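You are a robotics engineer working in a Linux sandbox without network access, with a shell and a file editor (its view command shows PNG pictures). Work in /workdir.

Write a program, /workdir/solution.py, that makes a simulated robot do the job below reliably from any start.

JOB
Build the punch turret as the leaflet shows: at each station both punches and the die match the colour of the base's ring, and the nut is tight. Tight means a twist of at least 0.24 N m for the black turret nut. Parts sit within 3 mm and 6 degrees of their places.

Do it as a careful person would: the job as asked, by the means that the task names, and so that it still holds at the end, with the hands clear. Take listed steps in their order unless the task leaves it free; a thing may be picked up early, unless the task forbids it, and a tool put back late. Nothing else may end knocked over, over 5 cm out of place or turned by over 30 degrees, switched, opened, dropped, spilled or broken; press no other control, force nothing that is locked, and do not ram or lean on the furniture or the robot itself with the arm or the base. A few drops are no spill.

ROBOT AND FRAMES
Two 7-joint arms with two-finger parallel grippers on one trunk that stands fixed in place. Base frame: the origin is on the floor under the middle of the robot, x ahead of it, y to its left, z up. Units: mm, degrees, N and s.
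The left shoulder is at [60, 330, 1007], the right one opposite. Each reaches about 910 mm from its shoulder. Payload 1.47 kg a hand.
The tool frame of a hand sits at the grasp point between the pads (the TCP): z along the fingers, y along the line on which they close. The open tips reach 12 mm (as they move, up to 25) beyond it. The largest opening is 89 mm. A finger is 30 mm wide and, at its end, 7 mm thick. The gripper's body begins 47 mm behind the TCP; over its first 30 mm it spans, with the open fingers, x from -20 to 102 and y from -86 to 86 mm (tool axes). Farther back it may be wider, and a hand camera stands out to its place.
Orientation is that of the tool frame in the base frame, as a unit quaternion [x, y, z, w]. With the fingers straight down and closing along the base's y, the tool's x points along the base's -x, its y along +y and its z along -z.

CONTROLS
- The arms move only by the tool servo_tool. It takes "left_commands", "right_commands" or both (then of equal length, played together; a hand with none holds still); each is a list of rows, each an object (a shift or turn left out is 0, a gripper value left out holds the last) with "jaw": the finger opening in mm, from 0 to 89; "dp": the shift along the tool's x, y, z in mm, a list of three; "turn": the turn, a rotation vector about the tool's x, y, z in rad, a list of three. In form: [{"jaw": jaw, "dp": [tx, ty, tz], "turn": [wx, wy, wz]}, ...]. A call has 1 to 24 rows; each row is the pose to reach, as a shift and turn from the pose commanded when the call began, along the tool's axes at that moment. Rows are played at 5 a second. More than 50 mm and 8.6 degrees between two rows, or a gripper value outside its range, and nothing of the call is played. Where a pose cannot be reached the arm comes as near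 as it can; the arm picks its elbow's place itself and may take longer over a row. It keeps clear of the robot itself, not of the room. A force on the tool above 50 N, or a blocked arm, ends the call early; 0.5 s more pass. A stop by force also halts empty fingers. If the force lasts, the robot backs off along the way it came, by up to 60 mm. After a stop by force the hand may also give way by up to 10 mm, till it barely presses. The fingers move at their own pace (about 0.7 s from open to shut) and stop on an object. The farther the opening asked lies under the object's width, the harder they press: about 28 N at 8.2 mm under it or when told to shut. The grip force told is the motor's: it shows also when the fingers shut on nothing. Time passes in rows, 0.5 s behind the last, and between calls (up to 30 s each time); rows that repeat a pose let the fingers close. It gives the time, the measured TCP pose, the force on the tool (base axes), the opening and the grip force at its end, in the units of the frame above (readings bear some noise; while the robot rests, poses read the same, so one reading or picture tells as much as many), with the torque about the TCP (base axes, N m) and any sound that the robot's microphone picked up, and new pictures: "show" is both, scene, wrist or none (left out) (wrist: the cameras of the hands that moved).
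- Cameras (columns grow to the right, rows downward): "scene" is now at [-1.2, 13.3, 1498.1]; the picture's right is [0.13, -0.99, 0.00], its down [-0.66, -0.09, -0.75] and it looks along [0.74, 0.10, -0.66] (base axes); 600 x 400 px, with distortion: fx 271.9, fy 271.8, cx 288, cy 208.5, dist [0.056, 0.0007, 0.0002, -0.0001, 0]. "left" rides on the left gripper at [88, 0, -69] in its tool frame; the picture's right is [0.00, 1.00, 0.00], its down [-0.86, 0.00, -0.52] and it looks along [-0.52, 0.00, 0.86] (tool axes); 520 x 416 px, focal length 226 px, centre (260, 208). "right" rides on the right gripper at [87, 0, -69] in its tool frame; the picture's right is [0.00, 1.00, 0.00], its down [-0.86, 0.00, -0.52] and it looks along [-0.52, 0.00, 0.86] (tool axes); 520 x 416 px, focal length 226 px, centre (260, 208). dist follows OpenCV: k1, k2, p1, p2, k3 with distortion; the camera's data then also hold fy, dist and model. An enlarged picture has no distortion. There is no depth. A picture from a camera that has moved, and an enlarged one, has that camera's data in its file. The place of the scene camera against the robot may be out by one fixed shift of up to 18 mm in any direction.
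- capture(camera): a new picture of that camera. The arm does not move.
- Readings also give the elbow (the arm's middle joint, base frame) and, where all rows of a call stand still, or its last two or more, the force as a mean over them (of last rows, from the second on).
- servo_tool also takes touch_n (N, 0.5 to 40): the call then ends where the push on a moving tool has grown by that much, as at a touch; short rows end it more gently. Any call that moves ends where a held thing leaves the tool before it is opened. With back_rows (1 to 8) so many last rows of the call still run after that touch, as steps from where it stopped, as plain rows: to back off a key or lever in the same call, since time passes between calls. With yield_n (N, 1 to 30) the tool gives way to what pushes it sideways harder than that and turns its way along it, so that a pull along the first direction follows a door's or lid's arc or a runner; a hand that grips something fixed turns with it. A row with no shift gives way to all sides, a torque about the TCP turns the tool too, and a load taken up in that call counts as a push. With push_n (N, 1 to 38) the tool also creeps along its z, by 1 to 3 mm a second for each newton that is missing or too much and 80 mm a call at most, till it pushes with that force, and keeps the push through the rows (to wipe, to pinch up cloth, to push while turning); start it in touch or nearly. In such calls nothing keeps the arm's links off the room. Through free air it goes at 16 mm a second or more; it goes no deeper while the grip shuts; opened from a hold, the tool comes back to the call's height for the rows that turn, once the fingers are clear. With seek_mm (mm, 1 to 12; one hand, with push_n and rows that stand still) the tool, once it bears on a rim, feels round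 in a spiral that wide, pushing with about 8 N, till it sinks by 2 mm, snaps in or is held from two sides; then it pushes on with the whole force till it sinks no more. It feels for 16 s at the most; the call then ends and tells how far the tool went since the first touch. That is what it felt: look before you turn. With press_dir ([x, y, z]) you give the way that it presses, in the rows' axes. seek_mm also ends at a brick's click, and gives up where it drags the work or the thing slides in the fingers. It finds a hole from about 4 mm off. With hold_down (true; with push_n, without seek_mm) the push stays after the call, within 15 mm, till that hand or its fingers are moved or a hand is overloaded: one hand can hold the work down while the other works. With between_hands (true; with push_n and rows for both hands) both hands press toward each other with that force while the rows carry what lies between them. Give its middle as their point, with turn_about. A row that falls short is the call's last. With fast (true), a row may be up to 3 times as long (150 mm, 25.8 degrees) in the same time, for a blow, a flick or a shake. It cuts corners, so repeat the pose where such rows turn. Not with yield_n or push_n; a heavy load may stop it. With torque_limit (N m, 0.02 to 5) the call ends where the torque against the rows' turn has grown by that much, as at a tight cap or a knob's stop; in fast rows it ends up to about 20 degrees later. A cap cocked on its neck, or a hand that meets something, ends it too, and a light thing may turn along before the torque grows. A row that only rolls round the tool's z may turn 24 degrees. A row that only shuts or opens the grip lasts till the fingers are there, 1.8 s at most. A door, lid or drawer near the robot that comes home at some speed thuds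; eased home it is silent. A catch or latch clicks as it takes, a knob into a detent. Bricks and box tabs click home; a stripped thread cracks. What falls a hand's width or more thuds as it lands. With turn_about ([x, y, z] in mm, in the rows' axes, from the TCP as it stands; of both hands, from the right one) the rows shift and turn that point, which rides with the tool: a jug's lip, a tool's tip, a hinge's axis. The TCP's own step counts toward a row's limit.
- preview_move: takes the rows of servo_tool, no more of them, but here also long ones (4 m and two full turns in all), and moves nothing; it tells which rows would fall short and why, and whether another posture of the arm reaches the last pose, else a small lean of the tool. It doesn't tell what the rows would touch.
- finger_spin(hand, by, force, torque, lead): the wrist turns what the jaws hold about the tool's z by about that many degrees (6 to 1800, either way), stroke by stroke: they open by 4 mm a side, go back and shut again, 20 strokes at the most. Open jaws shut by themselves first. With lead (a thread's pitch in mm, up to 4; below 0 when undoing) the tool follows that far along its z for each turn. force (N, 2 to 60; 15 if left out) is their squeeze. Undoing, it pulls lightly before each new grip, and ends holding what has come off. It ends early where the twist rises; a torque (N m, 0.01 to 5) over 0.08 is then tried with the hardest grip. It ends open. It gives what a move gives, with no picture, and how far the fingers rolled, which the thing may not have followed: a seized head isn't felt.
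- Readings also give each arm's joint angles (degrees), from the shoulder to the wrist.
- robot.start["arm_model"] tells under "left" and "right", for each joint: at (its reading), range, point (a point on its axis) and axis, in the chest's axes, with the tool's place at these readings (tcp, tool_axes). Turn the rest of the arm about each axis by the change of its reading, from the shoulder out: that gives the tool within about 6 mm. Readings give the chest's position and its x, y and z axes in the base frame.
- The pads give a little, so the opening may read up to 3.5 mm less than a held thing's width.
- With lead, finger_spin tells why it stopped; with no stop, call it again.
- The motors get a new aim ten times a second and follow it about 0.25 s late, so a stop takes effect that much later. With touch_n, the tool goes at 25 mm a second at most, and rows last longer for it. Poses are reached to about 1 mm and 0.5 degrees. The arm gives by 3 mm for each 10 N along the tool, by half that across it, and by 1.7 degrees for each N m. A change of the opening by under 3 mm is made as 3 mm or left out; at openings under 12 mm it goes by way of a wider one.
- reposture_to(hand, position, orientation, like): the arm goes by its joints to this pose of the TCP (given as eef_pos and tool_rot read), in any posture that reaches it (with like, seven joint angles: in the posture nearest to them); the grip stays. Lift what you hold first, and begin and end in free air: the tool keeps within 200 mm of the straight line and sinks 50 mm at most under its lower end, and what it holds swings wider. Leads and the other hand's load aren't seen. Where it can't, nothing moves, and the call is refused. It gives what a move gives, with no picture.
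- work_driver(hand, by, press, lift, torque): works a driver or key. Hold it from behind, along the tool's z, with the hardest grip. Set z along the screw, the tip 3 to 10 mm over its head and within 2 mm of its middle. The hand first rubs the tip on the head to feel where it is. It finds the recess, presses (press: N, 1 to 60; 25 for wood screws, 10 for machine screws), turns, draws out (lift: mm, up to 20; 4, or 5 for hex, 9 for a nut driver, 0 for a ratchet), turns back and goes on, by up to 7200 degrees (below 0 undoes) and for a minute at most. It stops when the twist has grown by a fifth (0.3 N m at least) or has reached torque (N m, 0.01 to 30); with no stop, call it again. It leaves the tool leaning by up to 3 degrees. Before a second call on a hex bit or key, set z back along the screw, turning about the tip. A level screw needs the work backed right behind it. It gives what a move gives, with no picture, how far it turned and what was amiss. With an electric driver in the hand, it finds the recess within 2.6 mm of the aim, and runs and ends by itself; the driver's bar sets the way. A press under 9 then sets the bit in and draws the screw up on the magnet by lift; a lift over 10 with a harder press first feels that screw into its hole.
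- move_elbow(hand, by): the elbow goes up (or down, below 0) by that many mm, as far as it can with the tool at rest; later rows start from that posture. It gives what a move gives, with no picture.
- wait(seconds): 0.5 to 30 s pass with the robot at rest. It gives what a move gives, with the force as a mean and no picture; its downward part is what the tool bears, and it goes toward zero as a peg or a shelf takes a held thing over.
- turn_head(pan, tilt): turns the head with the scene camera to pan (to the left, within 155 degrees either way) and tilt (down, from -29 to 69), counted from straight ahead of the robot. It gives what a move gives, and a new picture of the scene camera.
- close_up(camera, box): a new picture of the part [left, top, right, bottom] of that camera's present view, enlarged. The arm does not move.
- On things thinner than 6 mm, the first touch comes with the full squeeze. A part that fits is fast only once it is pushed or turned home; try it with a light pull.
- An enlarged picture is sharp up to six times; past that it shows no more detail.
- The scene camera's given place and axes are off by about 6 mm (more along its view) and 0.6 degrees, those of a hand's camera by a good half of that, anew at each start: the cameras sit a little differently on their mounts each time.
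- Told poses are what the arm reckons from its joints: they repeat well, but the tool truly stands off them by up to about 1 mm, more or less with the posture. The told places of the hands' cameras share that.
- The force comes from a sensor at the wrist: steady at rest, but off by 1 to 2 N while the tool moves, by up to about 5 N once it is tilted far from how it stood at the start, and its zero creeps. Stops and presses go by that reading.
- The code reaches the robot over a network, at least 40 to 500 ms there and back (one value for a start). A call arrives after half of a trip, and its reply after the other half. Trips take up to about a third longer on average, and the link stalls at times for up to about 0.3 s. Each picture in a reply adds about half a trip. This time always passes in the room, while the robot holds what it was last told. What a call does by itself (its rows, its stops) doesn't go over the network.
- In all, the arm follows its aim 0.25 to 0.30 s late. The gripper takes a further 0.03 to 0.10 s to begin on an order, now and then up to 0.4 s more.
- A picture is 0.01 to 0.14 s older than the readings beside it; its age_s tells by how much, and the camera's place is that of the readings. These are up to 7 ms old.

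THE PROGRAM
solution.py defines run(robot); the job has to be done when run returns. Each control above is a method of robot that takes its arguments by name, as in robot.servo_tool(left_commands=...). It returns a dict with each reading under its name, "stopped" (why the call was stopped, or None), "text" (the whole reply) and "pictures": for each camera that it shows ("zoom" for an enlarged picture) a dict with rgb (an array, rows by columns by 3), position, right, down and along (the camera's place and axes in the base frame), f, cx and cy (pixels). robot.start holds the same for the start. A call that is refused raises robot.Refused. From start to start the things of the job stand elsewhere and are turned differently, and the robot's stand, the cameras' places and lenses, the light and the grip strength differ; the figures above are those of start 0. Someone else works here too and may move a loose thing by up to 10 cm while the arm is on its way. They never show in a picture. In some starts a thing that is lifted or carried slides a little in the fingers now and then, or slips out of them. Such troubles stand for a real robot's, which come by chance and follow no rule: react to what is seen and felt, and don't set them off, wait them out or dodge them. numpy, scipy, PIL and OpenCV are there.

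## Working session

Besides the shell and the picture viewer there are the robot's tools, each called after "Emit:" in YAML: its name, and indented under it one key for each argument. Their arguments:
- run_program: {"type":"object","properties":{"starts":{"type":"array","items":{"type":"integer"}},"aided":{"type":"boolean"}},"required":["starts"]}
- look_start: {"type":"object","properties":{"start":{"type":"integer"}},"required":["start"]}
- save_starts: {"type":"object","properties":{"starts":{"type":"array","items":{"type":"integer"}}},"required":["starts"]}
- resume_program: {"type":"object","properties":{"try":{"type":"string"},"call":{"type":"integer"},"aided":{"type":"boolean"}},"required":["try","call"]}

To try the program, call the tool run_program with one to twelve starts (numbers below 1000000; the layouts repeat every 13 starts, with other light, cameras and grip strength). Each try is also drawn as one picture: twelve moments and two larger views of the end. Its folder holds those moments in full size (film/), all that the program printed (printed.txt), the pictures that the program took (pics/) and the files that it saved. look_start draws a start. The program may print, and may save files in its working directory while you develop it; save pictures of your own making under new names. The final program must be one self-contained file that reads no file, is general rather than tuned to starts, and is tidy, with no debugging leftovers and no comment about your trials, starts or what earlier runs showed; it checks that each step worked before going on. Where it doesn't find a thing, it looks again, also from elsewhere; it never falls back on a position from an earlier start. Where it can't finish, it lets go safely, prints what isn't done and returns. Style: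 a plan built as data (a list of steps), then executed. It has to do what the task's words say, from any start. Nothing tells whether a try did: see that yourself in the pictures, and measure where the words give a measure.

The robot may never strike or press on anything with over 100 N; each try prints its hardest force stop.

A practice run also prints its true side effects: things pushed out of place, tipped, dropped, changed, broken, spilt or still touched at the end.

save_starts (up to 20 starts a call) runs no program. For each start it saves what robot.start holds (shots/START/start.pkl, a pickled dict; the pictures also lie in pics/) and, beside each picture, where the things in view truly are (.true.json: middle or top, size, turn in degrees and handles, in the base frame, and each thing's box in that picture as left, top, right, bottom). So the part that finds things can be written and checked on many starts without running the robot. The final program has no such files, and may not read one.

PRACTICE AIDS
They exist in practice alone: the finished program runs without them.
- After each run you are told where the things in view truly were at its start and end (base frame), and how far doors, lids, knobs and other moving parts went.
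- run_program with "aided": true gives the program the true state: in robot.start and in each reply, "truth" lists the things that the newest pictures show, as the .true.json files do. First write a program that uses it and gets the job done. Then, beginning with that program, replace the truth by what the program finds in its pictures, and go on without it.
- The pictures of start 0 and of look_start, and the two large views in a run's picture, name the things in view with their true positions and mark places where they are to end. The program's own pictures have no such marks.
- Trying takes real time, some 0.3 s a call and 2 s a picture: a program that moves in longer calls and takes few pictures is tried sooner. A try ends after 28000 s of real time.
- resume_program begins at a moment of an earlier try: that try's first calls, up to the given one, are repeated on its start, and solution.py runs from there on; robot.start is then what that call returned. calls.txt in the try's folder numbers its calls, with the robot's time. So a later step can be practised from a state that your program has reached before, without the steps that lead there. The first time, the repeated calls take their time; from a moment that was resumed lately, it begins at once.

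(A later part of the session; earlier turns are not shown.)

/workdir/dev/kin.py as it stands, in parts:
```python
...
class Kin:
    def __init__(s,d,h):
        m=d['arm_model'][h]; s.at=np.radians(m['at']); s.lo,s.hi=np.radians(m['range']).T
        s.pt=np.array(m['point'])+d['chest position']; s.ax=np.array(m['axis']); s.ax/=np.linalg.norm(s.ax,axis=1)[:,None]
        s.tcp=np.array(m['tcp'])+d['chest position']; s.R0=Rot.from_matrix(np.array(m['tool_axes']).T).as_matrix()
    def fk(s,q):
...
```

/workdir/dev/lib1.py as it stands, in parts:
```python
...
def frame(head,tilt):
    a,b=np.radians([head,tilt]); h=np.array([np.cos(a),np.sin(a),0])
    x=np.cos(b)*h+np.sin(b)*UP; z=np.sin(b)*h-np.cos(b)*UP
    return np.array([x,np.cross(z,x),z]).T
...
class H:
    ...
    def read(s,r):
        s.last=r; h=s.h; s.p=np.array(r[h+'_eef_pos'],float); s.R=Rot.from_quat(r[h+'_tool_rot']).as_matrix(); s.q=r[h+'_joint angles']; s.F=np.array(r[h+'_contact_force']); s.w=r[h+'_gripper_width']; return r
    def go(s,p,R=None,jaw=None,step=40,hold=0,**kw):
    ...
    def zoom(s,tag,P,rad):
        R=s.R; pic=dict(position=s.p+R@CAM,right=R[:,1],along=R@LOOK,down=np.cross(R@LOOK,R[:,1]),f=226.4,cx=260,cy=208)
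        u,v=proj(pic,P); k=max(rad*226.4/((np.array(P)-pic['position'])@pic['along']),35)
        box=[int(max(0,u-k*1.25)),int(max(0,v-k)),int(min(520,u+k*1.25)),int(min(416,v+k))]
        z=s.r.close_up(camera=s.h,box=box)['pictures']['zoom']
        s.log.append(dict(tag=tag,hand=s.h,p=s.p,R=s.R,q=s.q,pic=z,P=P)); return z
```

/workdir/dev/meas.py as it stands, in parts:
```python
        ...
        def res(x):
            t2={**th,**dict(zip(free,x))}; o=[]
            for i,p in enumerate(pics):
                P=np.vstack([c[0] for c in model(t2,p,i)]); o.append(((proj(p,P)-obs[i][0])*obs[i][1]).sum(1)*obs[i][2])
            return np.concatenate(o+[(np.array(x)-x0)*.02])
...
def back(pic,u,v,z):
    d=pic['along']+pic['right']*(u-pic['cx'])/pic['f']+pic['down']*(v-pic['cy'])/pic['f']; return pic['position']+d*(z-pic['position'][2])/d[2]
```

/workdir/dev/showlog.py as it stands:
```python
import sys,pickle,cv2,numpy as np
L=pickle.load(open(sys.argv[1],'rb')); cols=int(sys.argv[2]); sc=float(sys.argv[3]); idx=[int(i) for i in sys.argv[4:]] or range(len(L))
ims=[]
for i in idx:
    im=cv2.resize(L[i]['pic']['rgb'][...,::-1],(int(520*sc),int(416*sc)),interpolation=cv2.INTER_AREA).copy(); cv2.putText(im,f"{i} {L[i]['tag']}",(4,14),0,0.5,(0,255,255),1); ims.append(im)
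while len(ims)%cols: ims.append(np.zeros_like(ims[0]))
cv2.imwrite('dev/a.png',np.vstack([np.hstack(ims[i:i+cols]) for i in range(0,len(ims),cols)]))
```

View /workdir/dev/a.png

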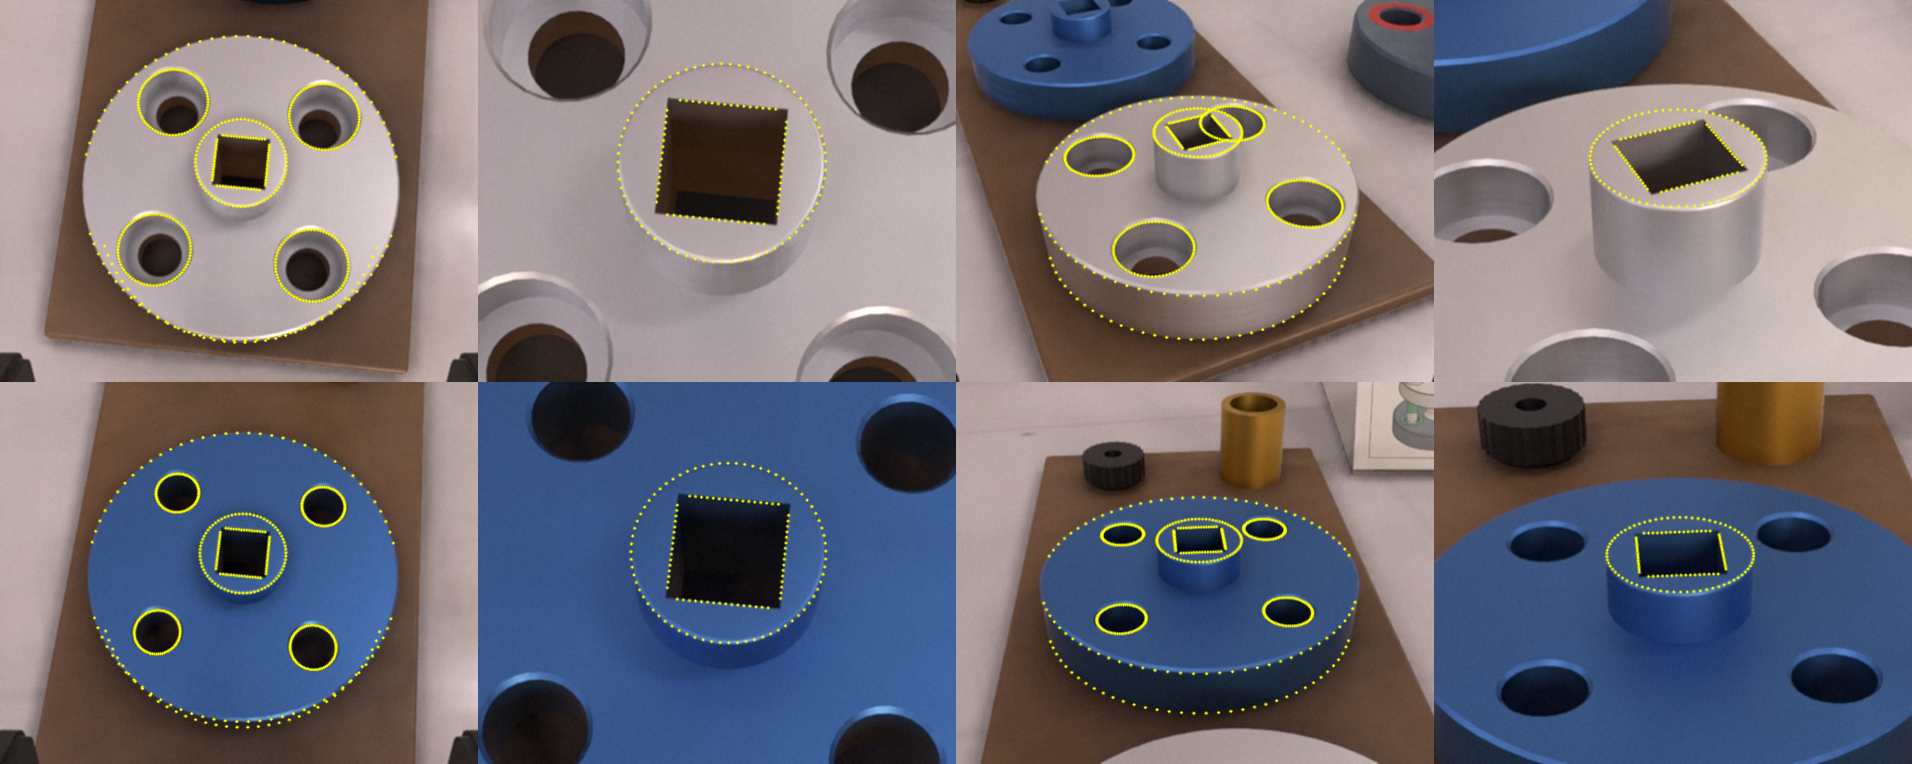

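View /workdir/dev/b.png

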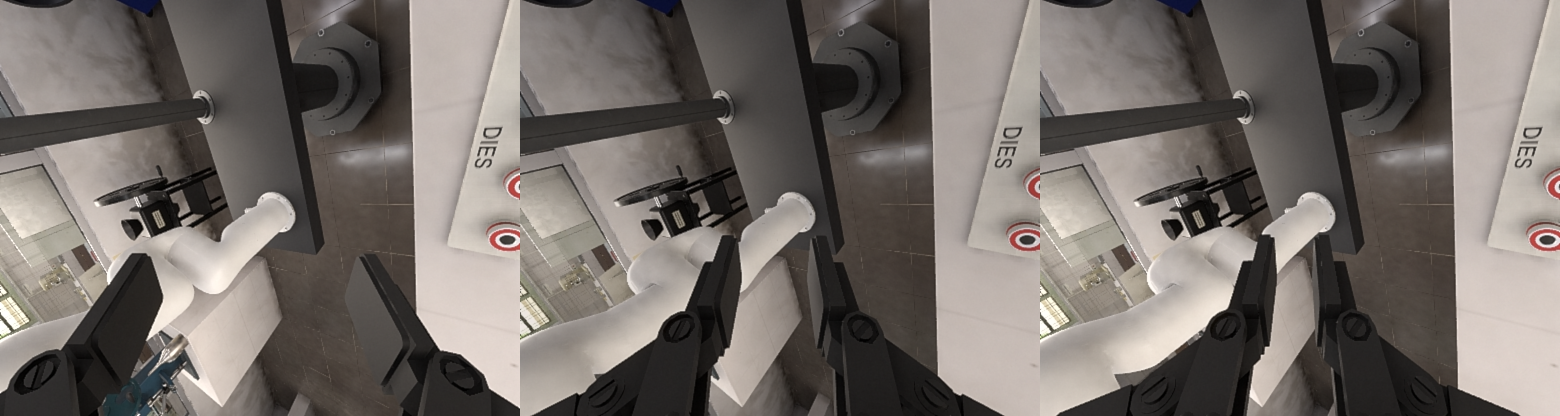

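```bash
cd /workdir; sed -i "/t\['ch'\]/d" dev/m2.py; python3 dev/m2.py
```

```text
{'x': 605.84, 'y': 103.51, 'z': 888.02, 'yaw': -90.27, 'ro': 20.53, 'ri': 12.87} med 0.52
{'x': 605.93, 'y': 103.38, 'z': 885.39, 'yaw': -90.25, 'ro': 20.56, 'ri': 12.87, 'h': 28.31, 'hc': 77.82, 'rc': 18.17} med 0.49
{'x': 606.09, 'y': 103.72, 'z': 886.29, 'yaw': -89.93, 'ro': 20.52, 'ri': 12.85, 'h': 27.85, 'hc': 77.43, 'rc': 18.26, 'H': 215.26, 'rt': 4.09, 'rs': 4.75, 'A': 9.92, 'B': 8.04, 'hp': 199.99} med 0.51
{'ro': 13.5, 'ri': 8.74, 'b0': 7.73, 'b1': 12.93, 'x0': 510.41, 'y0': -140.22, 'z0': 910.37, 'x1': 507.09, 'y1': -139.62, 'z1': 902.8} med 0.47
{'ro': 13.44, 'ri': 8.73, 'b0': 7.76, 'b1': 12.92, 'x0': 501.29, 'y0': -200.1, 'z0': 910.76, 'x1': 497.47, 'y1': -201.09, 'z1': 902.88} med 0.5
{'ri': 13.22, 'ro': 17.87, 'x0': 852.55, 'y0': 273.76, 'x1': 853.61, 'y1': 273.96, 'z0': 897.08, 'z1': 901.05} med 0.26
{'ri': 5.3, 'ro': 18.29, 'H': 13.25, 'x0': 865.22, 'y0': 354.27, 'x1': 869.38, 'y1': 354.74} med 0.28
```

```bash
cd /workdir; python3 -c "
import cv2,numpy as np
a=cv2.imread('dev/a.png');b=cv2.imread('dev/b.png')
a=cv2.resize(a,None,fx=.6,fy=.6,interpolation=cv2.INTER_AREA); a=cv2.copyMakeBorder(a,0,b.shape[0]-a.shape[0],0,0,0)
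cv2.imwrite('dev/c.png',np.hstack([a,b]))"
```

```text
(no output)
```

View /workdir/dev/c.png

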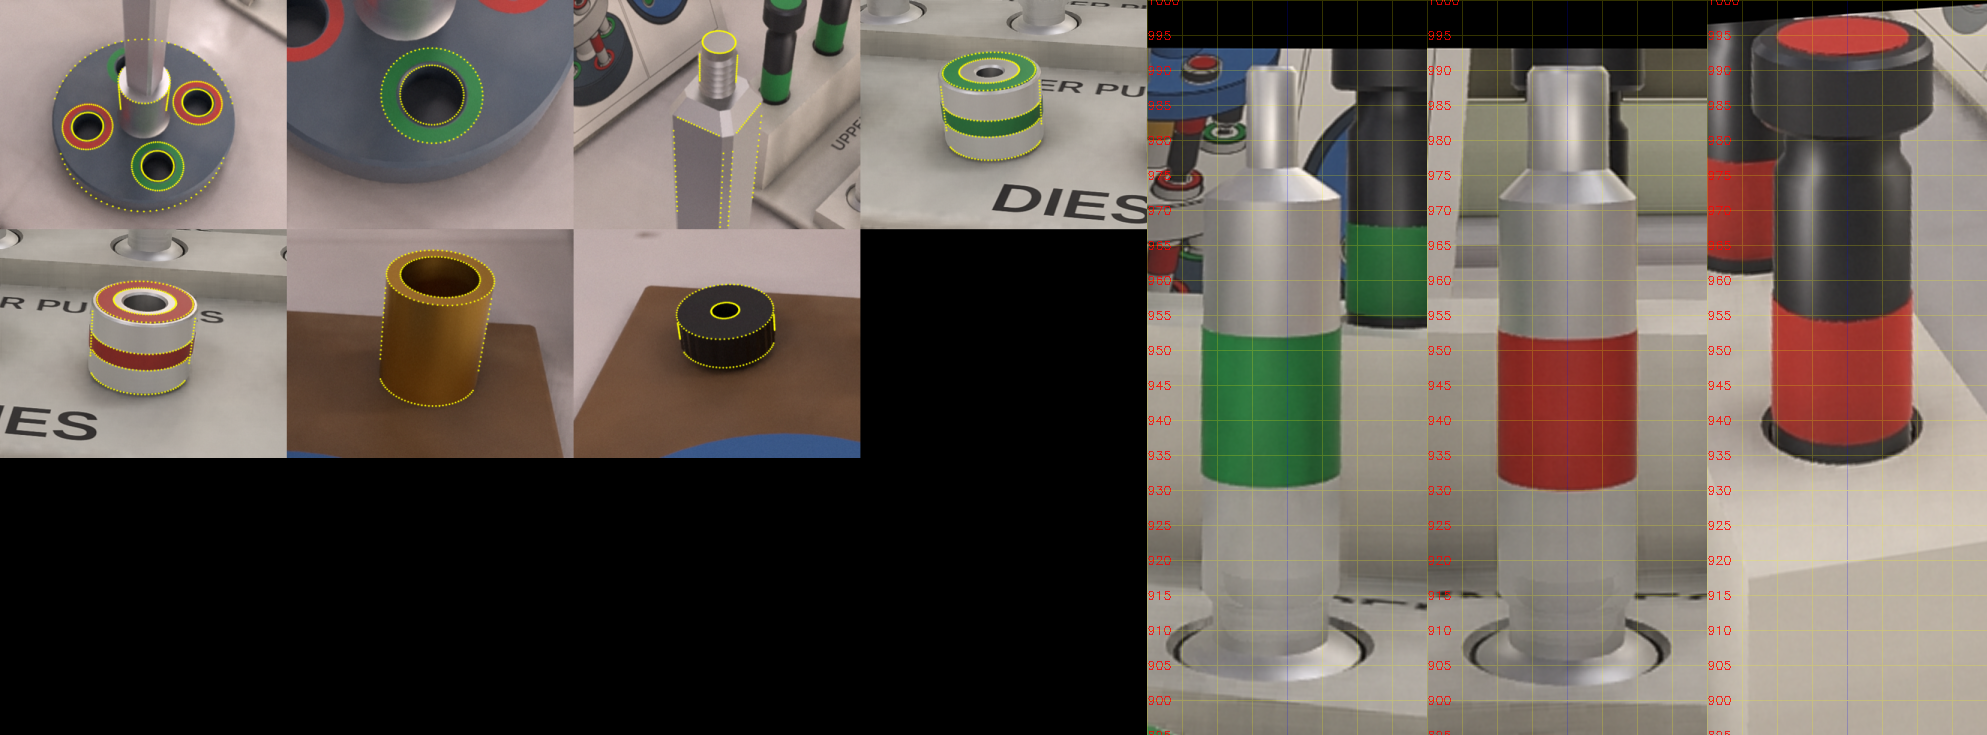

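```bash
cd /workdir; cat > dev/ik.py <<'E'
class Kinematics:
    """Forward and closed-form inverse kinematics of one arm; joint 7 is the free parameter."""

    def __init__(self, start, side):
        model = start['arm_model'][side]
        chest = np.array(start['chest position'], float)
        self.at = np.radians(model['at'])
        self.low, self.high = np.radians(model['range']).T
        self.points = np.array(model['point']) + chest
        self.axes = unit(np.array(model['axis'], float))
        self.tcp = np.array(model['tcp']) + chest
        self.tool = Rot.from_matrix(np.array(model['tool_axes']).T).as_matrix()
        tcp, _, points, axes = self.forward(np.zeros(7))
        self.shoulder = points[0]
        self.sense = np.sign(axes[0, 2])
        self.upper = (points[3] - points[0])[[0, 2]]
        self.fore = (points[5] - points[3])[[0, 2]]
        self.hand = (tcp - points[5])[[0, 2]]

    def forward(self, q):
        rot, shift, points, axes = np.eye(3), np.zeros(3), [], []
        turns = Rot.from_rotvec(self.axes * (q - self.at)[:, None]).as_matrix()
        for point, axis, turn in zip(self.points, self.axes, turns):
            points.append(rot @ point + shift)
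            axes.append(rot @ axis)
            shift = shift + rot @ (point - turn @ point)
            rot = rot @ turn
        return rot @ self.tcp + shift, rot @ self.tool, np.array(points), np.array(axes)

    def postures(self, p, rot):
        """All postures (rad) for a pose, with their elbows, wrists and spare reach."""
        roll = np.tile(np.radians(np.arange(-170, 171, 2.5)), 2)
        branch = np.repeat([1, -1], len(roll) // 2)
        z = rot[:, 2]
        x6 = -np.cos(roll)[:, None] * rot[:, 0] + np.sin(roll)[:, None] * rot[:, 1]
        y6 = np.cross(z, x6)
        wrist = p - self.hand[1] * z - self.hand[0] * x6
        span = np.linalg.norm(wrist - self.shoulder, axis=1)
        d = (wrist - self.shoulder) / span[:, None]
        a, b = np.hypot(*self.upper), np.hypot(*self.fore)
        bend = (span ** 2 - a * a - b * b) / (2 * a * b)
        q4 = np.arccos(np.clip(bend, -1, 1)) + np.arctan2(*self.upper) - np.arctan2(*self.fore)
        c4, s4 = np.cos(q4), np.sin(q4)
        chord = np.arctan2(self.upper[0] + c4 * self.fore[0] + s4 * self.fore[1],
                           self.upper[1] - s4 * self.fore[0] + c4 * self.fore[1])
        cone = q4 - chord
        along = (y6 * d).sum(1)
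        e1 = unit(y6 - along[:, None] * d)
        k = -along / (np.tan(cone) * np.sqrt(1 - along ** 2) + 1e-9)
        side = k[:, None] * e1 + (branch * np.sqrt(np.clip(1 - k * k, 0, 1)))[:, None] * np.cross(d, e1)
        z3 = np.cos(chord)[:, None] * d - np.sin(chord)[:, None] * side
        x3 = np.sin(chord)[:, None] * d + np.cos(chord)[:, None] * side
        y3 = np.cross(z3, x3)
        z4 = c4[:, None] * z3 + s4[:, None] * x3
        x4 = np.cross(y3, z4)
        q5 = np.arctan2(-(y6 * x4).sum(1), (y6 * y3).sum(1))
        q6 = np.arctan2(np.cross(y6, z4) @ z, z4 @ z)
        elbow = self.shoulder + self.upper[0] * x3 + self.upper[1] * z3
        found = []
        for s in (1, -1):
            q = np.stack([self.sense * np.arctan2(s * z3[:, 1], s * z3[:, 0]),
                          s * np.arccos(np.clip(z3[:, 2], -1, 1)),
                          self.sense * np.arctan2(s * y3[:, 2], -s * x3[:, 2]),
                          q4, self.sense * q5, q6, self.sense * roll], 1)
            good = (abs(bend) < 1) & (abs(k) < 1) & ((q > self.low) & (q < self.high)).all(1)
            found.append((q[good], elbow[good], wrist[good], (a + b - span)[good]))
        return [np.concatenate(column) for column in zip(*found)]
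E
cat > dev/t_ik.py <<'E'
import numpy as np,pickle,time
from scipy.spatial.transform import Rotation as Rot
def unit(v): return v/np.maximum(np.linalg.norm(v,axis=-1,keepdims=True),1e-9)
exec(open('dev/ik.py').read()); exec(open('dev/lib1.py').read())
d=pickle.load(open('shots/0/start.pkl','rb'))
for s in('left','right'):
    k=Kinematics(d,s); p=np.array([550,100,1000.]); R=frame(30,30); t=time.time(); Q,E,W,S=k.postures(p,R); print(len(Q),time.time()-t)
    print(max(np.linalg.norm(k.forward(q)[0]-p) for q in Q),max(abs(k.forward(q)[1]-R).max() for q in Q)); print(np.degrees(Q[np.argmax(E[:,2])]).round())
E
python3 dev/t_ik.py
```

```text
160 0.0005853176116943359
0.14075386314598431 0.0002514737374494369
[ 35.   3.  -0. 114. -34.  54.  82.]
118 0.0004658699035644531
0.23310450825573578 0.0002087213429659913
[ 45.  15.  -2. 104. -11.  32.  20.]
```

```bash
cd /workdir; cat > dev/lib2.py <<'E'
def unit(v): return v/np.maximum(np.linalg.norm(v,axis=-1,keepdims=True),1e-9)
def best(k,p,R,q0):
    Q,E,W,S=k.postures(np.array(p,float),R)
    m=np.minimum(Q-k.low,k.high-Q).min(1)
    c=-E[:,2]/50+np.abs(Q[:,2])*1+np.abs(Q[:,4])*.3+np.clip(.4-m,0,1)*10
    return np.degrees(Q[np.argmin(c)])
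def rep(h,k,p,R):
    q=best(k,p,R,h.q); r=h.read(h.r.reposture_to(hand=h.h,position=list(map(float,p)),orientation=list(Rot.from_matrix(R).as_quat()),like=list(q))); print('rep',q.round(),h.q,h.p,r['time'],r['stopped']); return r
def st(h,tag):
    r=h.last; print(tag,r['time'],h.p,np.round(h.q),'F',h.F,'T',r[h.h+'_ft_torque'],'w',h.w,r[h.h+'_grasp_force'],r['stopped'])
E
cat dev/lib1.py dev/ik.py dev/lib2.py > solution.py; cat >> solution.py <<'E'
def run(robot):
    log=[]; L=H(robot,'left',log); Rr=H(robot,'right',log); kl=Kinematics(robot.start,'left'); kr=Kinematics(robot.start,'right')
    def tr(n): print([(t['centre'],t['yaw'],t['tilt']) for t in robot.capture(camera='scene')['truth'] if t['name']==n])
    rep(Rr,kr,[450,-300,1150],frame(0,20))
    rep(L,kl,[450,300,1200],frame(0,20))
    L.go([602,111,1160],frame(0,20),jaw=50); st(L,'above')
    L.go([598,111,1085],step=20,touch_n=5); st(L,'at')
    L.go(L.p,jaw=0); L.read(robot.wait(seconds=1)); st(L,'grip')
    for i in range(3):
        L.go(L.p+[0,0,5],touch_n=15); L.read(robot.wait(seconds=.5)); st(L,'lift')
    tr('turret base')
    L.go(L.p+[-10,0,0],touch_n=15); L.read(robot.wait(seconds=.5)); st(L,'drag'); tr('turret base')
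    L.go(L.p+[0,0,-25],touch_n=12); st(L,'down')
    L.go(L.p,jaw=50); L.go(L.p+[0,0,80]); tr('turret base')
    R=frame(-6,35); g=np.array([546,345,930.])-R@[-11,0,20]+[0,0,2]
    L.go(g+[0,0,220],R,jaw=55); st(L,'over table')
    L.go(g+[0,0,40]); st(L,'over table'); L.go(g,touch_n=5); st(L,'at table')
    L.go(L.p,jaw=0); L.read(robot.wait(seconds=1)); st(L,'grip'); L.zoom('held',[546,345,935],75)
    L.go(L.p+[0,0,40],step=10); L.read(robot.wait(seconds=1)); st(L,'lift'); L.zoom('held',[546,345,975],75); tr('silver die table')
    L.go(L.p+[0,0,-45],touch_n=8); st(L,'down'); L.go(L.p,jaw=55); L.go(L.p+[0,0,100]); st(L,'up')
    for p,hd,t in(([600,330,1050],0,45),([750,330,1050],0,45),([600,330,1050],0,45),([500,330,1050],0,45),([500,330,1050],0,20),([600,100,1200],-60,40),([600,330,1050],0,45),([750,330,1050],0,45)):
        L.go(p,frame(hd,t)); st(L,'drift'); print('   best',best(kl,p,frame(hd,t),0).round(), L.last['left_elbow'])
    r=L.read(robot.move_elbow(hand='left',by=100)); st(L,'elbow'); print(r['text'])
    pickle.dump(log,open('log.pkl','wb'))
E
```

```text
(no output)
```

Emit:
run_program:
  starts: [0]
  aided: true

```text
start 0: the program ran to its end; ended at 61 s after 42 calls; force stops 0; side effects: none; picture: runs/005_start0/film.png
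truly, at the start (base frame, mm): turret base middle [602.0, 111.0, 998.0], turned -90.0 degrees; silver die table middle [546.0, 345.0, 924.0], turned -96.0 degrees; blue punch guide middle [715.0, 328.0, 918.0], turned -96.0 degrees; brass turret spacer middle [845.0, 275.0, 921.0], turned -96.0 degrees; green lower punch middle [596.0, -91.0, 943.0], turned -98.0 degrees; green die middle [522.0, -80.0, 909.0], turned -98.0 degrees; green upper punch middle [680.0, -103.0, 945.0], turned -98.0 degrees; red lower punch middle [578.0, -213.0, 943.0], turned -98.0 degrees; red die middle [504.0, -202.0, 909.0], turned -98.0 degrees; red upper punch middle [662.0, -225.0, 945.0], turned -98.0 degrees; green lower punch middle [587.0, -152.0, 943.0], turned -98.0 degrees; green die middle [513.0, -141.0, 909.0], turned -98.0 degrees; green upper punch middle [671.0, -164.0, 945.0], turned -98.0 degrees; red lower punch middle [569.0, -275.0, 943.0], turned -98.0 degrees; red die middle [495.0, -264.0, 909.0], turned -98.0 degrees; red upper punch middle [654.0, -287.0, 945.0], turned -98.0 degrees
truly, at the end (base frame, mm): turret base middle [596.0, 111.0, 998.0], turned -90.0 degrees; silver die table middle [546.0, 346.0, 924.0], turned -96.0 degrees; blue punch guide middle [715.0, 328.0, 918.0], turned -96.0 degrees; brass turret spacer middle [845.0, 275.0, 921.0], turned -96.0 degrees; green lower punch middle [596.0, -91.0, 943.0], turned -98.0 degrees; green die middle [522.0, -80.0, 909.0], turned -98.0 degrees; green upper punch middle [680.0, -103.0, 945.0], turned -98.0 degrees; red lower punch middle [578.0, -213.0, 943.0], turned -98.0 degrees; red die middle [504.0, -202.0, 909.0], turned -98.0 degrees; red upper punch middle [662.0, -225.0, 945.0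], turned -98.0 degrees; green lower punch middle [587.0, -152.0, 943.0], turned -98.0 degrees; green die middle [513.0, -141.0, 909.0], turned -98.0 degrees; green upper punch middle [671.0, -164.0, 945.0], turned -98.0 degrees; red lower punch middle [569.0, -275.0, 943.0], turned -98.0 degrees; red die middle [495.0, -264.0, 909.0], turned -98.0 degrees; red upper punch middle [654.0, -287.0, 945.0], turned -98.0 degrees
 0.1 None
drift 47.7 [ 601.3  329.7 1049.5] [ -2. -12.   2. 138.   1.  10.  -1.] F [-0.3 -0.7  0.2] T [0.06, 0.0, 0.05] w 54.4 0.1 None
   best [  0. -13.  -0. 138.   0.  10.  -0.] [49.1, 327.9, 1304.0]
drift 49.3 [ 750.4  330.1 1049.8] [ -2.  15.   2. 105.  -2.  15.   2.] F [-0.2 -0.3 -0.3] T [0.02, -0.05, 0.02] w 54.4 0.0 None
   best [ -0.  15.  -0. 105.   0.  15.  -0.] [187.1, 333.0, 1276.1]
drift 50.9 [ 598.9  331.2 1050.1] [ -2. -13.   2. 138.   3.   9.  -3.] F [-0.1 -0.2  0.2] T [0.02, 0.0, 0.02] w 54.4 0.0 None
   best [  0. -13.  -0. 138.   0.  10.  -0.] [46.1, 327.9, 1303.9]
drift 52.1 [ 500.3  329.6 1049.9] [ -1. -34.   2. 155.   3.  14.  -2.] F [ 0.  -0.3  0.1] T [0.03, 0.03, 0.03] w 54.4 0.1 None
   best [  0. -34.  -0. 155.   0.  14.  -0.] [-61.9, 325.9, 1278.1]
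drift 53.6 [ 500.4  330.2 1051.4] [ -3. -23.   2. 132.   2.  51.  -1.] F [ 0.1 -0.1  0.1] T [0.02, 0.01, 0.0] w 54.4 0.0 None
   best [  0. -23.  -0. 132.   0.  50.  -0.] [-4.0, 325.1, 1298.0]
drift 56.0 [ 599.7   99.  1198.6] [ 16.   1.  -3.  92.  32.  62. -55.] F [-0.2 -0.3  0.2] T [0.05, 0.0, 0.01] w 54.4 0.0 None
   best [-20.   1.  34.  92.  31.  61. -55.] [114.9, 316.0, 1298.9]
drift 58.4 [ 599.5  330.6 1049.4] [ -7. -13.   7. 138.   6.  10.  -4.] F [-0.2 -0.4  0.2] T [0.04, 0.0, 0.04] w 54.4 0.1 None
   best [  0. -13.  -0. 138.   0.  10.  -0.] [47.0, 322.1, 1303.9]
drift 60.0 [ 750.2  329.6 1050.4] [ -8.  15.   8. 105.  -6.  15.   4.] F [-0.5 -0.3  0. ] T [0.04, -0.04, 0.03] w 54.4 0.0 None
   best [ -0.  15.  -0. 105.   0.  15.  -0.] [186.9, 340.0, 1276.0]
elbow 61.0 [ 750.4  329.6 1049.9] [ -8.  15.   8. 105.  -6.  15.   5.] F [-0.6 -0.2 -0.1] T [0.02, -0.06, 0.01] w 54.4 0.1 None
time: 61.0
left_eef_pos: [750.4, 329.6, 1049.9]
left_tool_rot: [0.924, 0.001, 0.383, 0.0]
left_contact_force: [-0.6, -0.2, -0.1]
left_ft_torque: [0.02, -0.06, 0.01]
left_gripper_width: 54.4
left_grasp_force: 0.1
left_joint angles: [-7.5, 15.3, 7.8, 105.0, -6.1, 14.9, 4.6]
left_elbow: [186.8, 339.0, 1275.9]
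left hand out of reach, approached as far as the arm can: row 1
right_eef_pos: [450.2, -300.2, 1150.0]
right_tool_rot: [0.985, 0.001, 0.174, -0.002]
right_contact_force: [0.2, 0.2, 0.0]
right_ft_torque: [-0.02, 0.02, -0.01]
right_gripper_width: 88.8
right_grasp_force: 0.0
right_joint angles: [3.9, -31.5, 0.9, 122.4, -1.0, 69.1, 4.8]
right_elbow: [-48.0, -337.1, 1283.9]
chest position: [-0.1, -0.0, 1007.0]
chest axes: [[1.0, 0.0, 0.0], [0.0, 1.0, 0.0], [0.0, 0.0, 1.0]]
head pan, tilt: [7.5, 41.6]
```

```bash
cd /workdir; head -24 runs/005_start0/printed.txt; python3 dev/showlog.py runs/005_start0/log.pkl 2 1
```

```text
rep [  4. -31.   1. 122.  -1.  69.   5.] [3.9, -31.5, 0.9, 122.4, -1.0, 69.1, 4.9] [ 450.1 -300.4 1150. ] 3.6 None
rep [  4. -29.   1. 112.  -1.  77.   5.] [3.6, -28.9, 1.3, 112.1, -1.2, 76.9, 4.8] [ 449.9  300.3 1200.2] 7.4 None
above 9.5 [ 602.5  110.2 1161. ] [ 10.   9.  17.  81. -12.  73.  28.] F [-0.4 -0.8  0.5] T [0.09, -0.04, 0.03] w 50.0 0.0 None
at 13.2 [ 597.6  110.8 1084.7] [ 10.   6.  16.  97. -12.  59.  30.] F [-0.3 -0.1  0.2] T [0.0, -0.04, 0.0] w 50.0 0.1 None
grip 16.1 [ 597.5  110.4 1084.6] [ 10.   6.  16.  97. -12.  60.  30.] F [-0.1 -1.5  0. ] T [-0.01, -0.07, 0.03] w 19.9 28.0 None
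short [ 597.5  110.4 1089.6] [ 597.5  110.4 1084.6] [9.6, 5.6, 16.3, 97.4, -11.5, 59.5, 29.7] , tilt: [7.5, 41.6]
lift 18.0 [ 597.5  110.4 1084.6] [ 10.   6.  16.  97. -12.  60.  30.] F [ 1.8 -3.2 -4.9] T [0.03, -0.09, -0.04] w 19.9 28.2 None
short [ 597.5  110.4 1089.6] [ 597.5  110.5 1084.7] [9.6, 5.7, 16.3, 97.1, -11.3, 59.9, 29.6] , tilt: [7.5, 41.6]
lift 20.0 [ 597.5  110.5 1084.7] [ 10.   6.  16.  97. -11.  60.  30.] F [  3.3  -4.  -10.2] T [-0.1, -0.2, -0.07] w 19.9 28.0 None
short [ 597.5  110.5 1089.7] [ 597.5  111.6 1085.2] [9.6, 6.1, 16.3, 96.2, -11.2, 61.1, 29.4] , tilt: [7.5, 41.6]
lift 22.0 [ 597.4  111.5 1085.2] [ 10.   6.  16.  96. -11.  61.  29.] F [  0.9  -2.6 -15.5] T [-0.09, -0.11, -0.04] w 19.9 27.9 None
[([602.0, 111.0, 999.0], -90.0, 0)]
short [ 587.4  111.5 1085.2] [ 587.1  113.7 1088.5] [9.6, 4.0, 16.3, 98.3, -10.8, 61.0, 29.6] , tilt: [7.5, 41.6]
drag 24.3 [ 586.9  112.1 1090. ] [ 10.   4.  16.  98. -11.  62.  30.] F [ -0.3  -0.2 -21.4] T [0.05, 0.11, 0.01] w 19.9 28.2 None
[([593.0, 112.0, 1003.0], -90.0, 1)]
STOP stopped in row 1 (left hand): the force on the tool changed by as much as was asked; the commanded pose now lies on the row's line, as far along as the tool got
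down 26.3 [ 590.   111.1 1085.6] [ 10.   4.  16. 100. -11.  58.  30.] F [  3.9  -1.6 -11.8] T [-0.07, -0.15, -0.01] w 19.9 28.2 stopped in row 1 (left hand): the force on the tool changed by as much as was asked; the commanded pose now lies on the row's line, as far along as the tool got
[([596.0, 111.0, 998.0], -90.0, 0)]
over table 31.1 [ 544.3  344.8 1174.7] [  2. -23.  -5. 120.   5.  49. -11.] F [-0.1  0.3  0.4] T [-0.03, 0.01, -0.02] w 54.8 0.0 None
over table 32.7 [544.4 345.8 995. ] [  5. -17.  -8. 145.  10.  18. -17.] F [0.1 0.5 0.6] T [-0.06, 0.05, -0.05] w 54.8 0.2 None
at table 35.0 [543.  345.8 954.4] [  8. -13. -10. 148.  14.  10. -21.] F [-0.4 -0.3  0. ] T [0.03, -0.05, 0.02] w 54.8 0.0 None
grip 37.9 [542.6 345.7 955.6] [  8. -13. -10. 148.  14.  10. -21.] F [-1.8 -0.1  3.3] T [0.13, -0.04, 0.08] w 35.9 27.9 None
short [542.6 345.7 995.6] [543.5 345.5 993.6] [5.1, -17.4, -7.3, 145.0, 9.7, 17.8, -17.2] , tilt: [7.5, 41.6]
lift 41.1 [543.  345.4 994. ] [  5. -18.  -7. 145.  10.  18. -17.] F [-0.6 -0.2 -8.9] T [0.04, -0.06, 0.02] w 35.9 28.3 None
```

```bash
cd /workdir; cat > dev/lf.py <<'E'
from meas import *
import json
def ld(f):
    j=json.load(open(f)); return {k:np.array(v) if isinstance(v,list) else v for k,v in j.items()}
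p=ld('runs/002_start0/pics/004_zoom.json'); print('leaflet bl',back(p,65/1.5,485/1.5,890), back(p,545/1.5,572/1.5,890))
for z in(1080,1120,1160): print(back(p,127/1.5,35/1.5,z),back(p,790/1.5,112/1.5,z))
p=ld('runs/002_start0/pics/009_zoom.json'); print('board',[back(p,(u-900)/1.5,v/1.5,900).round() for u,v in((1088,513),(1395,572),(1642,115),(1415,83))],'nut',back(p,(1450-900)/1.5,99/1.5,914),'spacer',back(p,(1557-900)/1.5,78/1.5,942))
p=ld('runs/002_start0/pics/011_zoom.json'); print('rack',[back(p,(u-900)/1.5,(v-594)/1.5,z).round() for u,v,z in((1068,1035,898),(1636,1155,898),(1142,685,940),(1613,763,940),(1617,812,940),(1135,728,940))],'die',back(p,(1158-900)/1.5,(948-594)/1.5,920))
p=ld('runs/002_start0/pics/003_scene.json'); print('edge',back(p,100,259,890),back(p,300,281,890),back(p,500,305,890))
E
python3 dev/lf.py
cat > dev/plan0.py <<'E'
import numpy as np,pickle,json
from scipy.spatial.transform import Rotation as Rot
def unit(v): return v/np.maximum(np.linalg.norm(v,axis=-1,keepdims=True),1e-9)
exec(open('dev/ik.py').read()); exec(open('dev/lib1.py').read())
def tip(j): return np.sqrt(55**2-(j/2-8)**2)-30
def box(c0,h0,c1,h1,st=6):
    c0,h0,c1,h1=map(np.array,(c0,h0,c1,h1)); o=[]
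    for t in np.linspace(0,1,int(np.linalg.norm(c1-c0)/st)+2):
        c=c0+(c1-c0)*t; h=h0+(h1-h0)*t
        g=np.stack(np.meshgrid(*[np.linspace(-1,1,int(2*k/st)+2) if k else [0.] for k in h]),-1).reshape(-1,3)
        if 0<t<1: g=g[abs(g).max(1)==1]
        o.append(c+g*h)
    return np.vstack(o)
def hand(j):
    t=tip(j); g=j/2; F=np.vstack([box((0,g+3.5,t-2),(15,3.5,0),(0,g+3.5,t-40),(15,3.5,0),4),box((0,g+3.5,t),(12,3.5,0),(0,g+3.5,t-1),(13,3.5,0),4),box((0,g+11,t-10),(9,4,0),(0,g+11,t-42),(9,4,0)),
      box((0,g+12,t-42),(15,8,0),(0,22,-60),(15,8,0)),box((0,g+15,t-48),(8,0,9),(0,min(g+53,86),t-72-g*.25),(8,0,9))])
    return np.vstack([F,F*[1,-1,1],box((0,0,-47),(21,48,0),(0,0,-160),(38,48,0),8),box((-46,0,-85),(11,18,0),(-46,0,-122),(11,18,0),8),box((0,0,-160),(40,48,0),(0,0,-200),(42,48,0),12),
      box((86,0,-72),(15,14,0),(97,0,-94),(15,14,0)),box((80,0,-97),(0,5,6),(35,0,-125),(0,5,6))])
def clear(P,C):
    dr=np.hypot(P[:,None,0]-C[:,0],P[:,None,1]-C[:,1])-C[:,2]; dz=P[:,None,2]-C[:,3]
    return np.where((dr>0)&(dz>0),np.hypot(dr,dz),np.maximum(dr,dz)).min()
def reach(k,p,R):
    Q,E,W,S=k.postures(p,R)
    ok=(E[:,2]>1150)&(np.minimum(Q-k.low,k.high-Q).min(1)>.15)
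    return S[ok].max() if ok.any() else -1
if __name__=='__main__':
  for s in range(13):
    d=pickle.load(open(f'shots/{s}/start.pkl','rb')); T=json.load(open(f'shots/{s}/pics/000_scene.true.json'))['things']; K={h:Kinematics(d,h) for h in('left','right')}
    b=T[0]; B=np.array(b['centre'][:2]); v=B-[60,330]; D=np.linalg.norm(v); B=B-v/D*np.clip(D-585,0,47); line=f'{s:2d} {D:.0f} '
    sts=[B+47*np.array([np.cos(a),np.sin(a)]) for a in np.radians(b['yaw']+90+np.array([45,135,225,315]))]
    for name,tilts,z,lift,jaw in(('low',(45,),958,35,29),('die',(45,),1018,25,39),('up',(45,55),1106,95,35)):
        line+=' | '+name
        for i,S in enumerate(sts):
            C=[[*B,12.8,1090],[*B,5,1106],[*B,18,968 if name=='low' else 1017]]+([[*B,18,1109]] if name=='up' else [])+[[*o,12.5,1092] if name=='up' else [*o,14.5,1002] if name=='die' else [*o,9.5,988] for j,o in enumerate(sts) if j!=i]; C=np.array(C); G=hand(jaw); res=[]
            for h in(('left',) if i==0 and name!='up' else ('right',)):
              for t in tilts:
                for hd in range(-150,151,5):
                    R=frame(hd,t); p=np.array([*S,z])-R[:,2]*5; r=min(reach(K[h],p,R),reach(K[h],p+[0,0,lift],R))
                    if r>0: c=clear(G@R.T+p,C); res.append((min(c,r/2.5,12)+.02*min(r,80)+.05*min(c,20),h[0],hd,t,c,r))
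            m=max(res) if res else (0,'x',0,0,0,0); line+=f' {m[1]}{m[2]}/{m[3]}:{m[4]:.0f},{m[5]:.0f}'
    print(line)
E
python3 dev/plan0.py
```

```text
leaflet bl [859.28636688 212.22851532 890.        ] [ 801.8754396 -123.0866485  890.       ]
[1225.18734264  221.43928485 1080.        ] [1128.16138572 -285.24165481 1080.        ]
[1107.86733856  201.52641378 1120.        ] [1020.1239415  -256.67990835 1120.        ]
[ 990.54733448  181.61354271 1160.        ] [ 912.08649728 -228.1181619  1160.        ]
board [array([478., 440., 900.]), array([461., 271., 900.]), array([876., 231., 900.]), array([894., 399., 900.])] nut [857.06489283 360.13836951 914.        ] spacer [849.82147936 280.29750241 942.        ]
rack [array([480., -37., 898.]), array([ 445., -294.,  898.]), array([704., -71., 940.]), array([ 670., -323.,  940.]), array([ 630., -315.,  940.]), array([666., -66., 940.])] die [522.20047636 -78.4095038  920.        ]
edge [398.66990779 594.09266741 890.        ] [400.96750714  34.96050199 890.        ] [ 397.40594222 -448.59588819  890.        ]
 0 585  | low l-125/45:6,13 r-35/45:6,22 r45/45:10,213 r110/45:2,23 | die l-120/45:6,14 r-30/45:6,24 r45/45:13,198 r110/45:2,9 | up r45/45:10,44 r-20/55:2,9 r45/55:12,160 r-15/45:0,12
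 1 576  | low l-125/45:2,24 r-40/45:4,22 r30/45:9,237 r120/45:9,24 | die l-125/45:3,8 r-35/45:3,24 r30/45:12,221 r115/45:10,26 | up r30/45:9,65 r95/45:1,29 r30/55:11,180 r100/55:3,25
 2 569  | low l-125/45:7,32 r-35/45:7,34 r50/45:9,224 r115/45:2,21 | die l-120/45:7,31 r-35/45:10,20 r50/45:12,208 r110/45:1,24 | up r50/45:9,54 r-20/55:3,20 r50/55:11,169 r-15/45:1,20
 3 634  | low l-120/45:9,40 r-30/45:9,59 r60/45:9,201 r100/45:-1,47 | die l-115/45:12,40 r-25/45:12,59 r60/45:12,185 r85/45:-3,75 | up r60/45:9,41 r-20/55:8,28 r60/55:11,145 r-20/55:3,19
 4 602  | low l-115/45:9,63 r-25/45:9,85 r65/45:9,203 r100/45:-1,55 | die l-115/45:12,46 r-25/45:12,70 r65/45:12,187 r90/45:-3,69 | up r65/45:9,44 r-20/55:9,38 r65/55:11,145 r-25/55:5,12
 5 649  | low l-115/45:0,23 r-30/45:2,24 r35/45:10,203 r105/45:3,32 | die l-115/45:1,8 r-30/45:2,10 r35/45:13,188 r105/45:4,18 | up r35/45:9,34 r5/55:-2,67 r35/55:11,151 r95/55:-0,4
 6 569  | low l-105/45:-1,84 r-15/45:-1,78 r20/45:9,214 r110/45:9,59 | die l-95/45:-3,100 r-5/45:-3,91 r20/45:12,198 r110/45:12,44 | up r20/45:9,49 r105/55:3,12 r20/55:11,157 r100/55:7,27
 7 603  | low l-125/45:8,16 r-35/45:8,25 r50/45:10,209 r110/45:-0,18 | die l-120/45:8,16 r-30/45:8,27 r50/45:13,194 r75/45:-2,101 | up r50/45:10,41 r-20/55:4,12 r50/55:12,155 r-15/45:1,8
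 8 611  | low l-125/45:10,20 r-35/45:10,31 r55/45:10,206 r90/45:-1,79 | die l-115/45:8,35 r-30/45:10,33 r55/45:13,191 r80/45:-2,90 | up r55/45:9,41 r-20/55:5,17 r55/55:11,152 r-10/45:1,19
 9 640  | low l-120/45:3,19 r-35/45:4,20 r40/45:10,214 r110/45:3,24 | die l-115/45:2,20 r-30/45:4,22 r40/45:13,199 r110/45:4,10 | up r40/45:9,44 r-20/55:-0,8 r40/55:11,161 r-20/45:-0,5
10 602  | low l-125/45:7,17 r-35/45:7,29 r50/45:9,214 r110/45:0,25 | die l-120/45:7,17 r-30/45:7,31 r50/45:12,199 r110/45:1,10 | up r50/45:9,45 r-20/55:3,16 r50/55:11,160 r-15/45:1,14
11 583  | low l-110/45:-1,57 r-20/45:-1,67 r15/45:10,210 r105/45:10,76 | die l-100/45:-2,74 r-10/45:-2,81 r15/45:13,194 r105/45:13,61 | up r15/45:9,49 r100/55:4,21 r15/55:11,152 r100/55:9,28
12 650  | low l-115/45:6,29 r-30/45:8,28 r55/45:10,181 r90/45:-2,52 | die l-110/45:7,29 r-25/45:9,30 r55/45:13,166 r80/45:-3,64 | up r55/45:9,20 r-15/55:4,16 r55/55:11,130 r-5/45:1,9
```

```bash
cd /workdir; cat dev/lib1.py dev/ik.py dev/lib2.py > solution.py; cat >> solution.py <<'E'
def run(robot):
    log=[]; L=H(robot,'left',log); Rr=H(robot,'right',log); kl=Kinematics(robot.start,'left'); kr=Kinematics(robot.start,'right')
    def tr(n): print([(t['centre'],t['yaw'],t['tilt']) for t in robot.capture(camera='scene')['truth'] if t['name']==n])
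    rep(L,kl,[450,400,1200],frame(0,20))
    rep(Rr,kr,[450,-100,1200],frame(45,55)); A=Rr
    # reach of a vertical tool
    L.go([640,330,1125],frame(0,0))
    for x in(650,660,665,670,675): L.go([x,330,1125],frame(0,0),hold=2); st(L,'reach')
    L.go([500,400,1200],frame(0,20))
    # precision of small corrections
    R=frame(45,58); G=np.array([602,111,948.])-R[:,2]*5; T=G-[50,50,-50]
    A.go(T,R,jaw=50)
    for i in range(4):
        print('err',(A.p-T).round(1),np.degrees(Rot.from_matrix(A.R@R.T).as_rotvec()).round(2)); A.read(robot.wait(seconds=.5)); print('   err',(A.p-T).round(1)); A.go(T,R)
    A.go(G,R,touch_n=5); st(A,'at'); A.go(A.p,jaw=0); A.read(robot.wait(seconds=.5)); st(A,'grip')
    for i in range(4):
        A.go(G+[-20*(i+1),0,0],R,step=4); st(A,'drag'); 
    tr('turret base'); B=G+[-80,0,0]+R[:,2]*5
    for hd in(30,15,0):
        R=frame(hd,58); A.go(B-R[:,2]*5,R,step=4); st(A,'turn'); tr('turret base')
    A.go(A.p,jaw=60); A.go(A.p+[-60,0,60])
E
```

```text
(no output)
```

Emit:
run_program:
  starts: [0]
  aided: true

```text
start 0: the program ran to its end; ended at 56 s after 34 calls; force stops 0; side effects: none; picture: runs/006_start0/film.png
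truly, at the start (base frame, mm): turret base middle [602.0, 111.0, 998.0], turned -90.0 degrees; silver die table middle [546.0, 345.0, 924.0], turned -96.0 degrees; blue punch guide middle [715.0, 328.0, 918.0], turned -96.0 degrees; brass turret spacer middle [845.0, 275.0, 921.0], turned -96.0 degrees; green lower punch middle [596.0, -91.0, 943.0], turned -98.0 degrees; green die middle [522.0, -80.0, 909.0], turned -98.0 degrees; green upper punch middle [680.0, -103.0, 945.0], turned -98.0 degrees; red lower punch middle [578.0, -213.0, 943.0], turned -98.0 degrees; red die middle [504.0, -202.0, 909.0], turned -98.0 degrees; red upper punch middle [662.0, -225.0, 945.0], turned -98.0 degrees; green lower punch middle [587.0, -152.0, 943.0], turned -98.0 degrees; green die middle [513.0, -141.0, 909.0], turned -98.0 degrees; green upper punch middle [671.0, -164.0, 945.0], turned -98.0 degrees; red lower punch middle [569.0, -275.0, 943.0], turned -98.0 degrees; red die middle [495.0, -264.0, 909.0], turned -98.0 degrees; red upper punch middle [654.0, -287.0, 945.0], turned -98.0 degrees
truly, at the end (base frame, mm): turret base middle [524.0, 115.0, 998.0], turned -93.0 degrees; silver die table middle [546.0, 345.0, 924.0], turned -96.0 degrees; blue punch guide middle [715.0, 328.0, 918.0], turned -96.0 degrees; brass turret spacer middle [845.0, 275.0, 921.0], turned -96.0 degrees; green lower punch middle [596.0, -91.0, 943.0], turned -98.0 degrees; green die middle [522.0, -80.0, 909.0], turned -98.0 degrees; green upper punch middle [680.0, -103.0, 945.0], turned -98.0 degrees; red lower punch middle [578.0, -213.0, 943.0], turned -98.0 degrees; red die middle [504.0, -202.0, 909.0], turned -98.0 degrees; red upper punch middle [662.0, -225.0, 945.0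], turned -98.0 degrees; green lower punch middle [587.0, -152.0, 943.0], turned -98.0 degrees; green die middle [513.0, -141.0, 909.0], turned -98.0 degrees; green upper punch middle [671.0, -164.0, 945.0], turned -98.0 degrees; red lower punch middle [569.0, -275.0, 943.0], turned -98.0 degrees; red die middle [495.0, -264.0, 909.0], turned -98.0 degrees; red upper punch middle [654.0, -287.0, 945.0], turned -98.0 degrees
far along as the tool got
at 38.4 [596.4 105.5 952.4] [ 39.  28. -10. 113. -40. -24.  33.] F [-0.9 -0.1 -0.4] T [0.02, -0.1, -0.04] w 50.0 0.1 stopped in row 3 (right hand): the force on the tool changed by as much as was asked; the commanded pose now lies on the row's line, as far along as the tool got
grip 40.8 [596.8 105.  953.5] [ 39.  27. -10. 113. -40. -23.  34.] F [-2.1 -3.   2.6] T [0.07, 0.22, 0.18] w 35.9 27.6 None
short [579.0016972  108.0016972  950.64959632] [588.4 103.5 953.4] [44.4, 26.3, -14.2, 116.3, -34.4, -25.1, 30.6] , tilt: [7.5, 41.6]
drag 42.5 [588.4 103.5 953.4] [ 44.  26. -14. 116. -34. -25.  31.] F [13.7 -0.4  2.1] T [0.11, -0.2, -0.05] w 35.9 27.8 None
short [559.0016972  108.0016972  950.64959632] [561.2 106.6 953.2] [49.4, 23.4, -16.9, 121.4, -30.3, -25.7, 27.6] , tilt: [7.5, 41.6]
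drag 44.7 [561.2 106.6 953.2] [ 49.  23. -17. 121. -30. -26.  28.] F [15.6 -1.6  4.1] T [-0.01, -0.48, -0.19] w 35.9 27.8 None
short [539.0016972  108.0016972  950.64959632] [539.5 108.1 953. ] [54.8, 21.3, -19.8, 125.7, -25.2, -27.1, 24.1] , tilt: [7.5, 41.6]
drag 46.6 [539.5 108.1 953. ] [ 55.  21. -20. 126. -25. -27.  24.] F [17.9 -0.9  6.2] T [0.0, -0.33, -0.1] w 35.9 27.9 None
short [519.0016972  108.0016972  950.64959632] [518.6 108.5 952.8] [59.8, 19.1, -22.3, 129.7, -20.0, -27.7, 20.7] , tilt: [7.5, 41.6]
drag 48.5 [518.6 108.5 952.8] [ 60.  19. -22. 130. -20. -28.  21.] F [14.7 -1.1  7.1] T [0.07, -0.14, 0.05] w 35.9 27.8 None
[([525.0, 115.0, 998.0], -92.0, 0)]
short [518.32784403 108.87987976 950.64959632] [514.8 109.7 951.2] [90.7, 24.7, -43.1, 129.5, 17.7, -23.0, 8.0] , tilt: [7.5, 41.6]
turn 49.7 [514.8 109.7 951.2] [ 91.  25. -43. 130.  18. -23.   8.] F [12.2 -2.2 10.8] T [0.18, -0.34, 0.27] w 35.3 27.6 None
[([524.0, 115.0, 998.0], -93.0, 0)]
short [517.90424221 109.90254501 950.64959632] [512.2 111.9 949.2] [115.9, 46.3, -67.4, 122.6, 42.1, -4.6, 14.3] , tilt: [7.5, 41.6]
turn 51.2 [512.2 111.9 949.2] [116.  46. -67. 123.  42.  -5.  14.] F [ 5.  -2.   9.2] T [0.1, -0.15, 0.13] w 35.7 28.1 None
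[([524.0, 115.0, 998.0], -93.0, 0)]
short [517.75975952 111.         950.64959632] [512.1 115.1 947.2] [122.1, 68.6, -80.4, 115.3, 44.1, 17.3, 33.8] , tilt: [7.5, 41.6]
turn 52.4 [512.1 115.1 947.2] [122.  69. -80. 115.  44.  17.  34.] F [-4.  -0.8  5.5] T [0.11, -0.14, 0.33] w 35.7 27.9 None
[([524.0, 115.0, 998.0], -93.0, 0)]
short [ 452.   115.2 1007.2] [ 455.2  113.3 1003.4] [134.8, 59.6, -88.9, 120.8, 21.5, 23.5, 49.2] , tilt: [7.5, 41.6]
```

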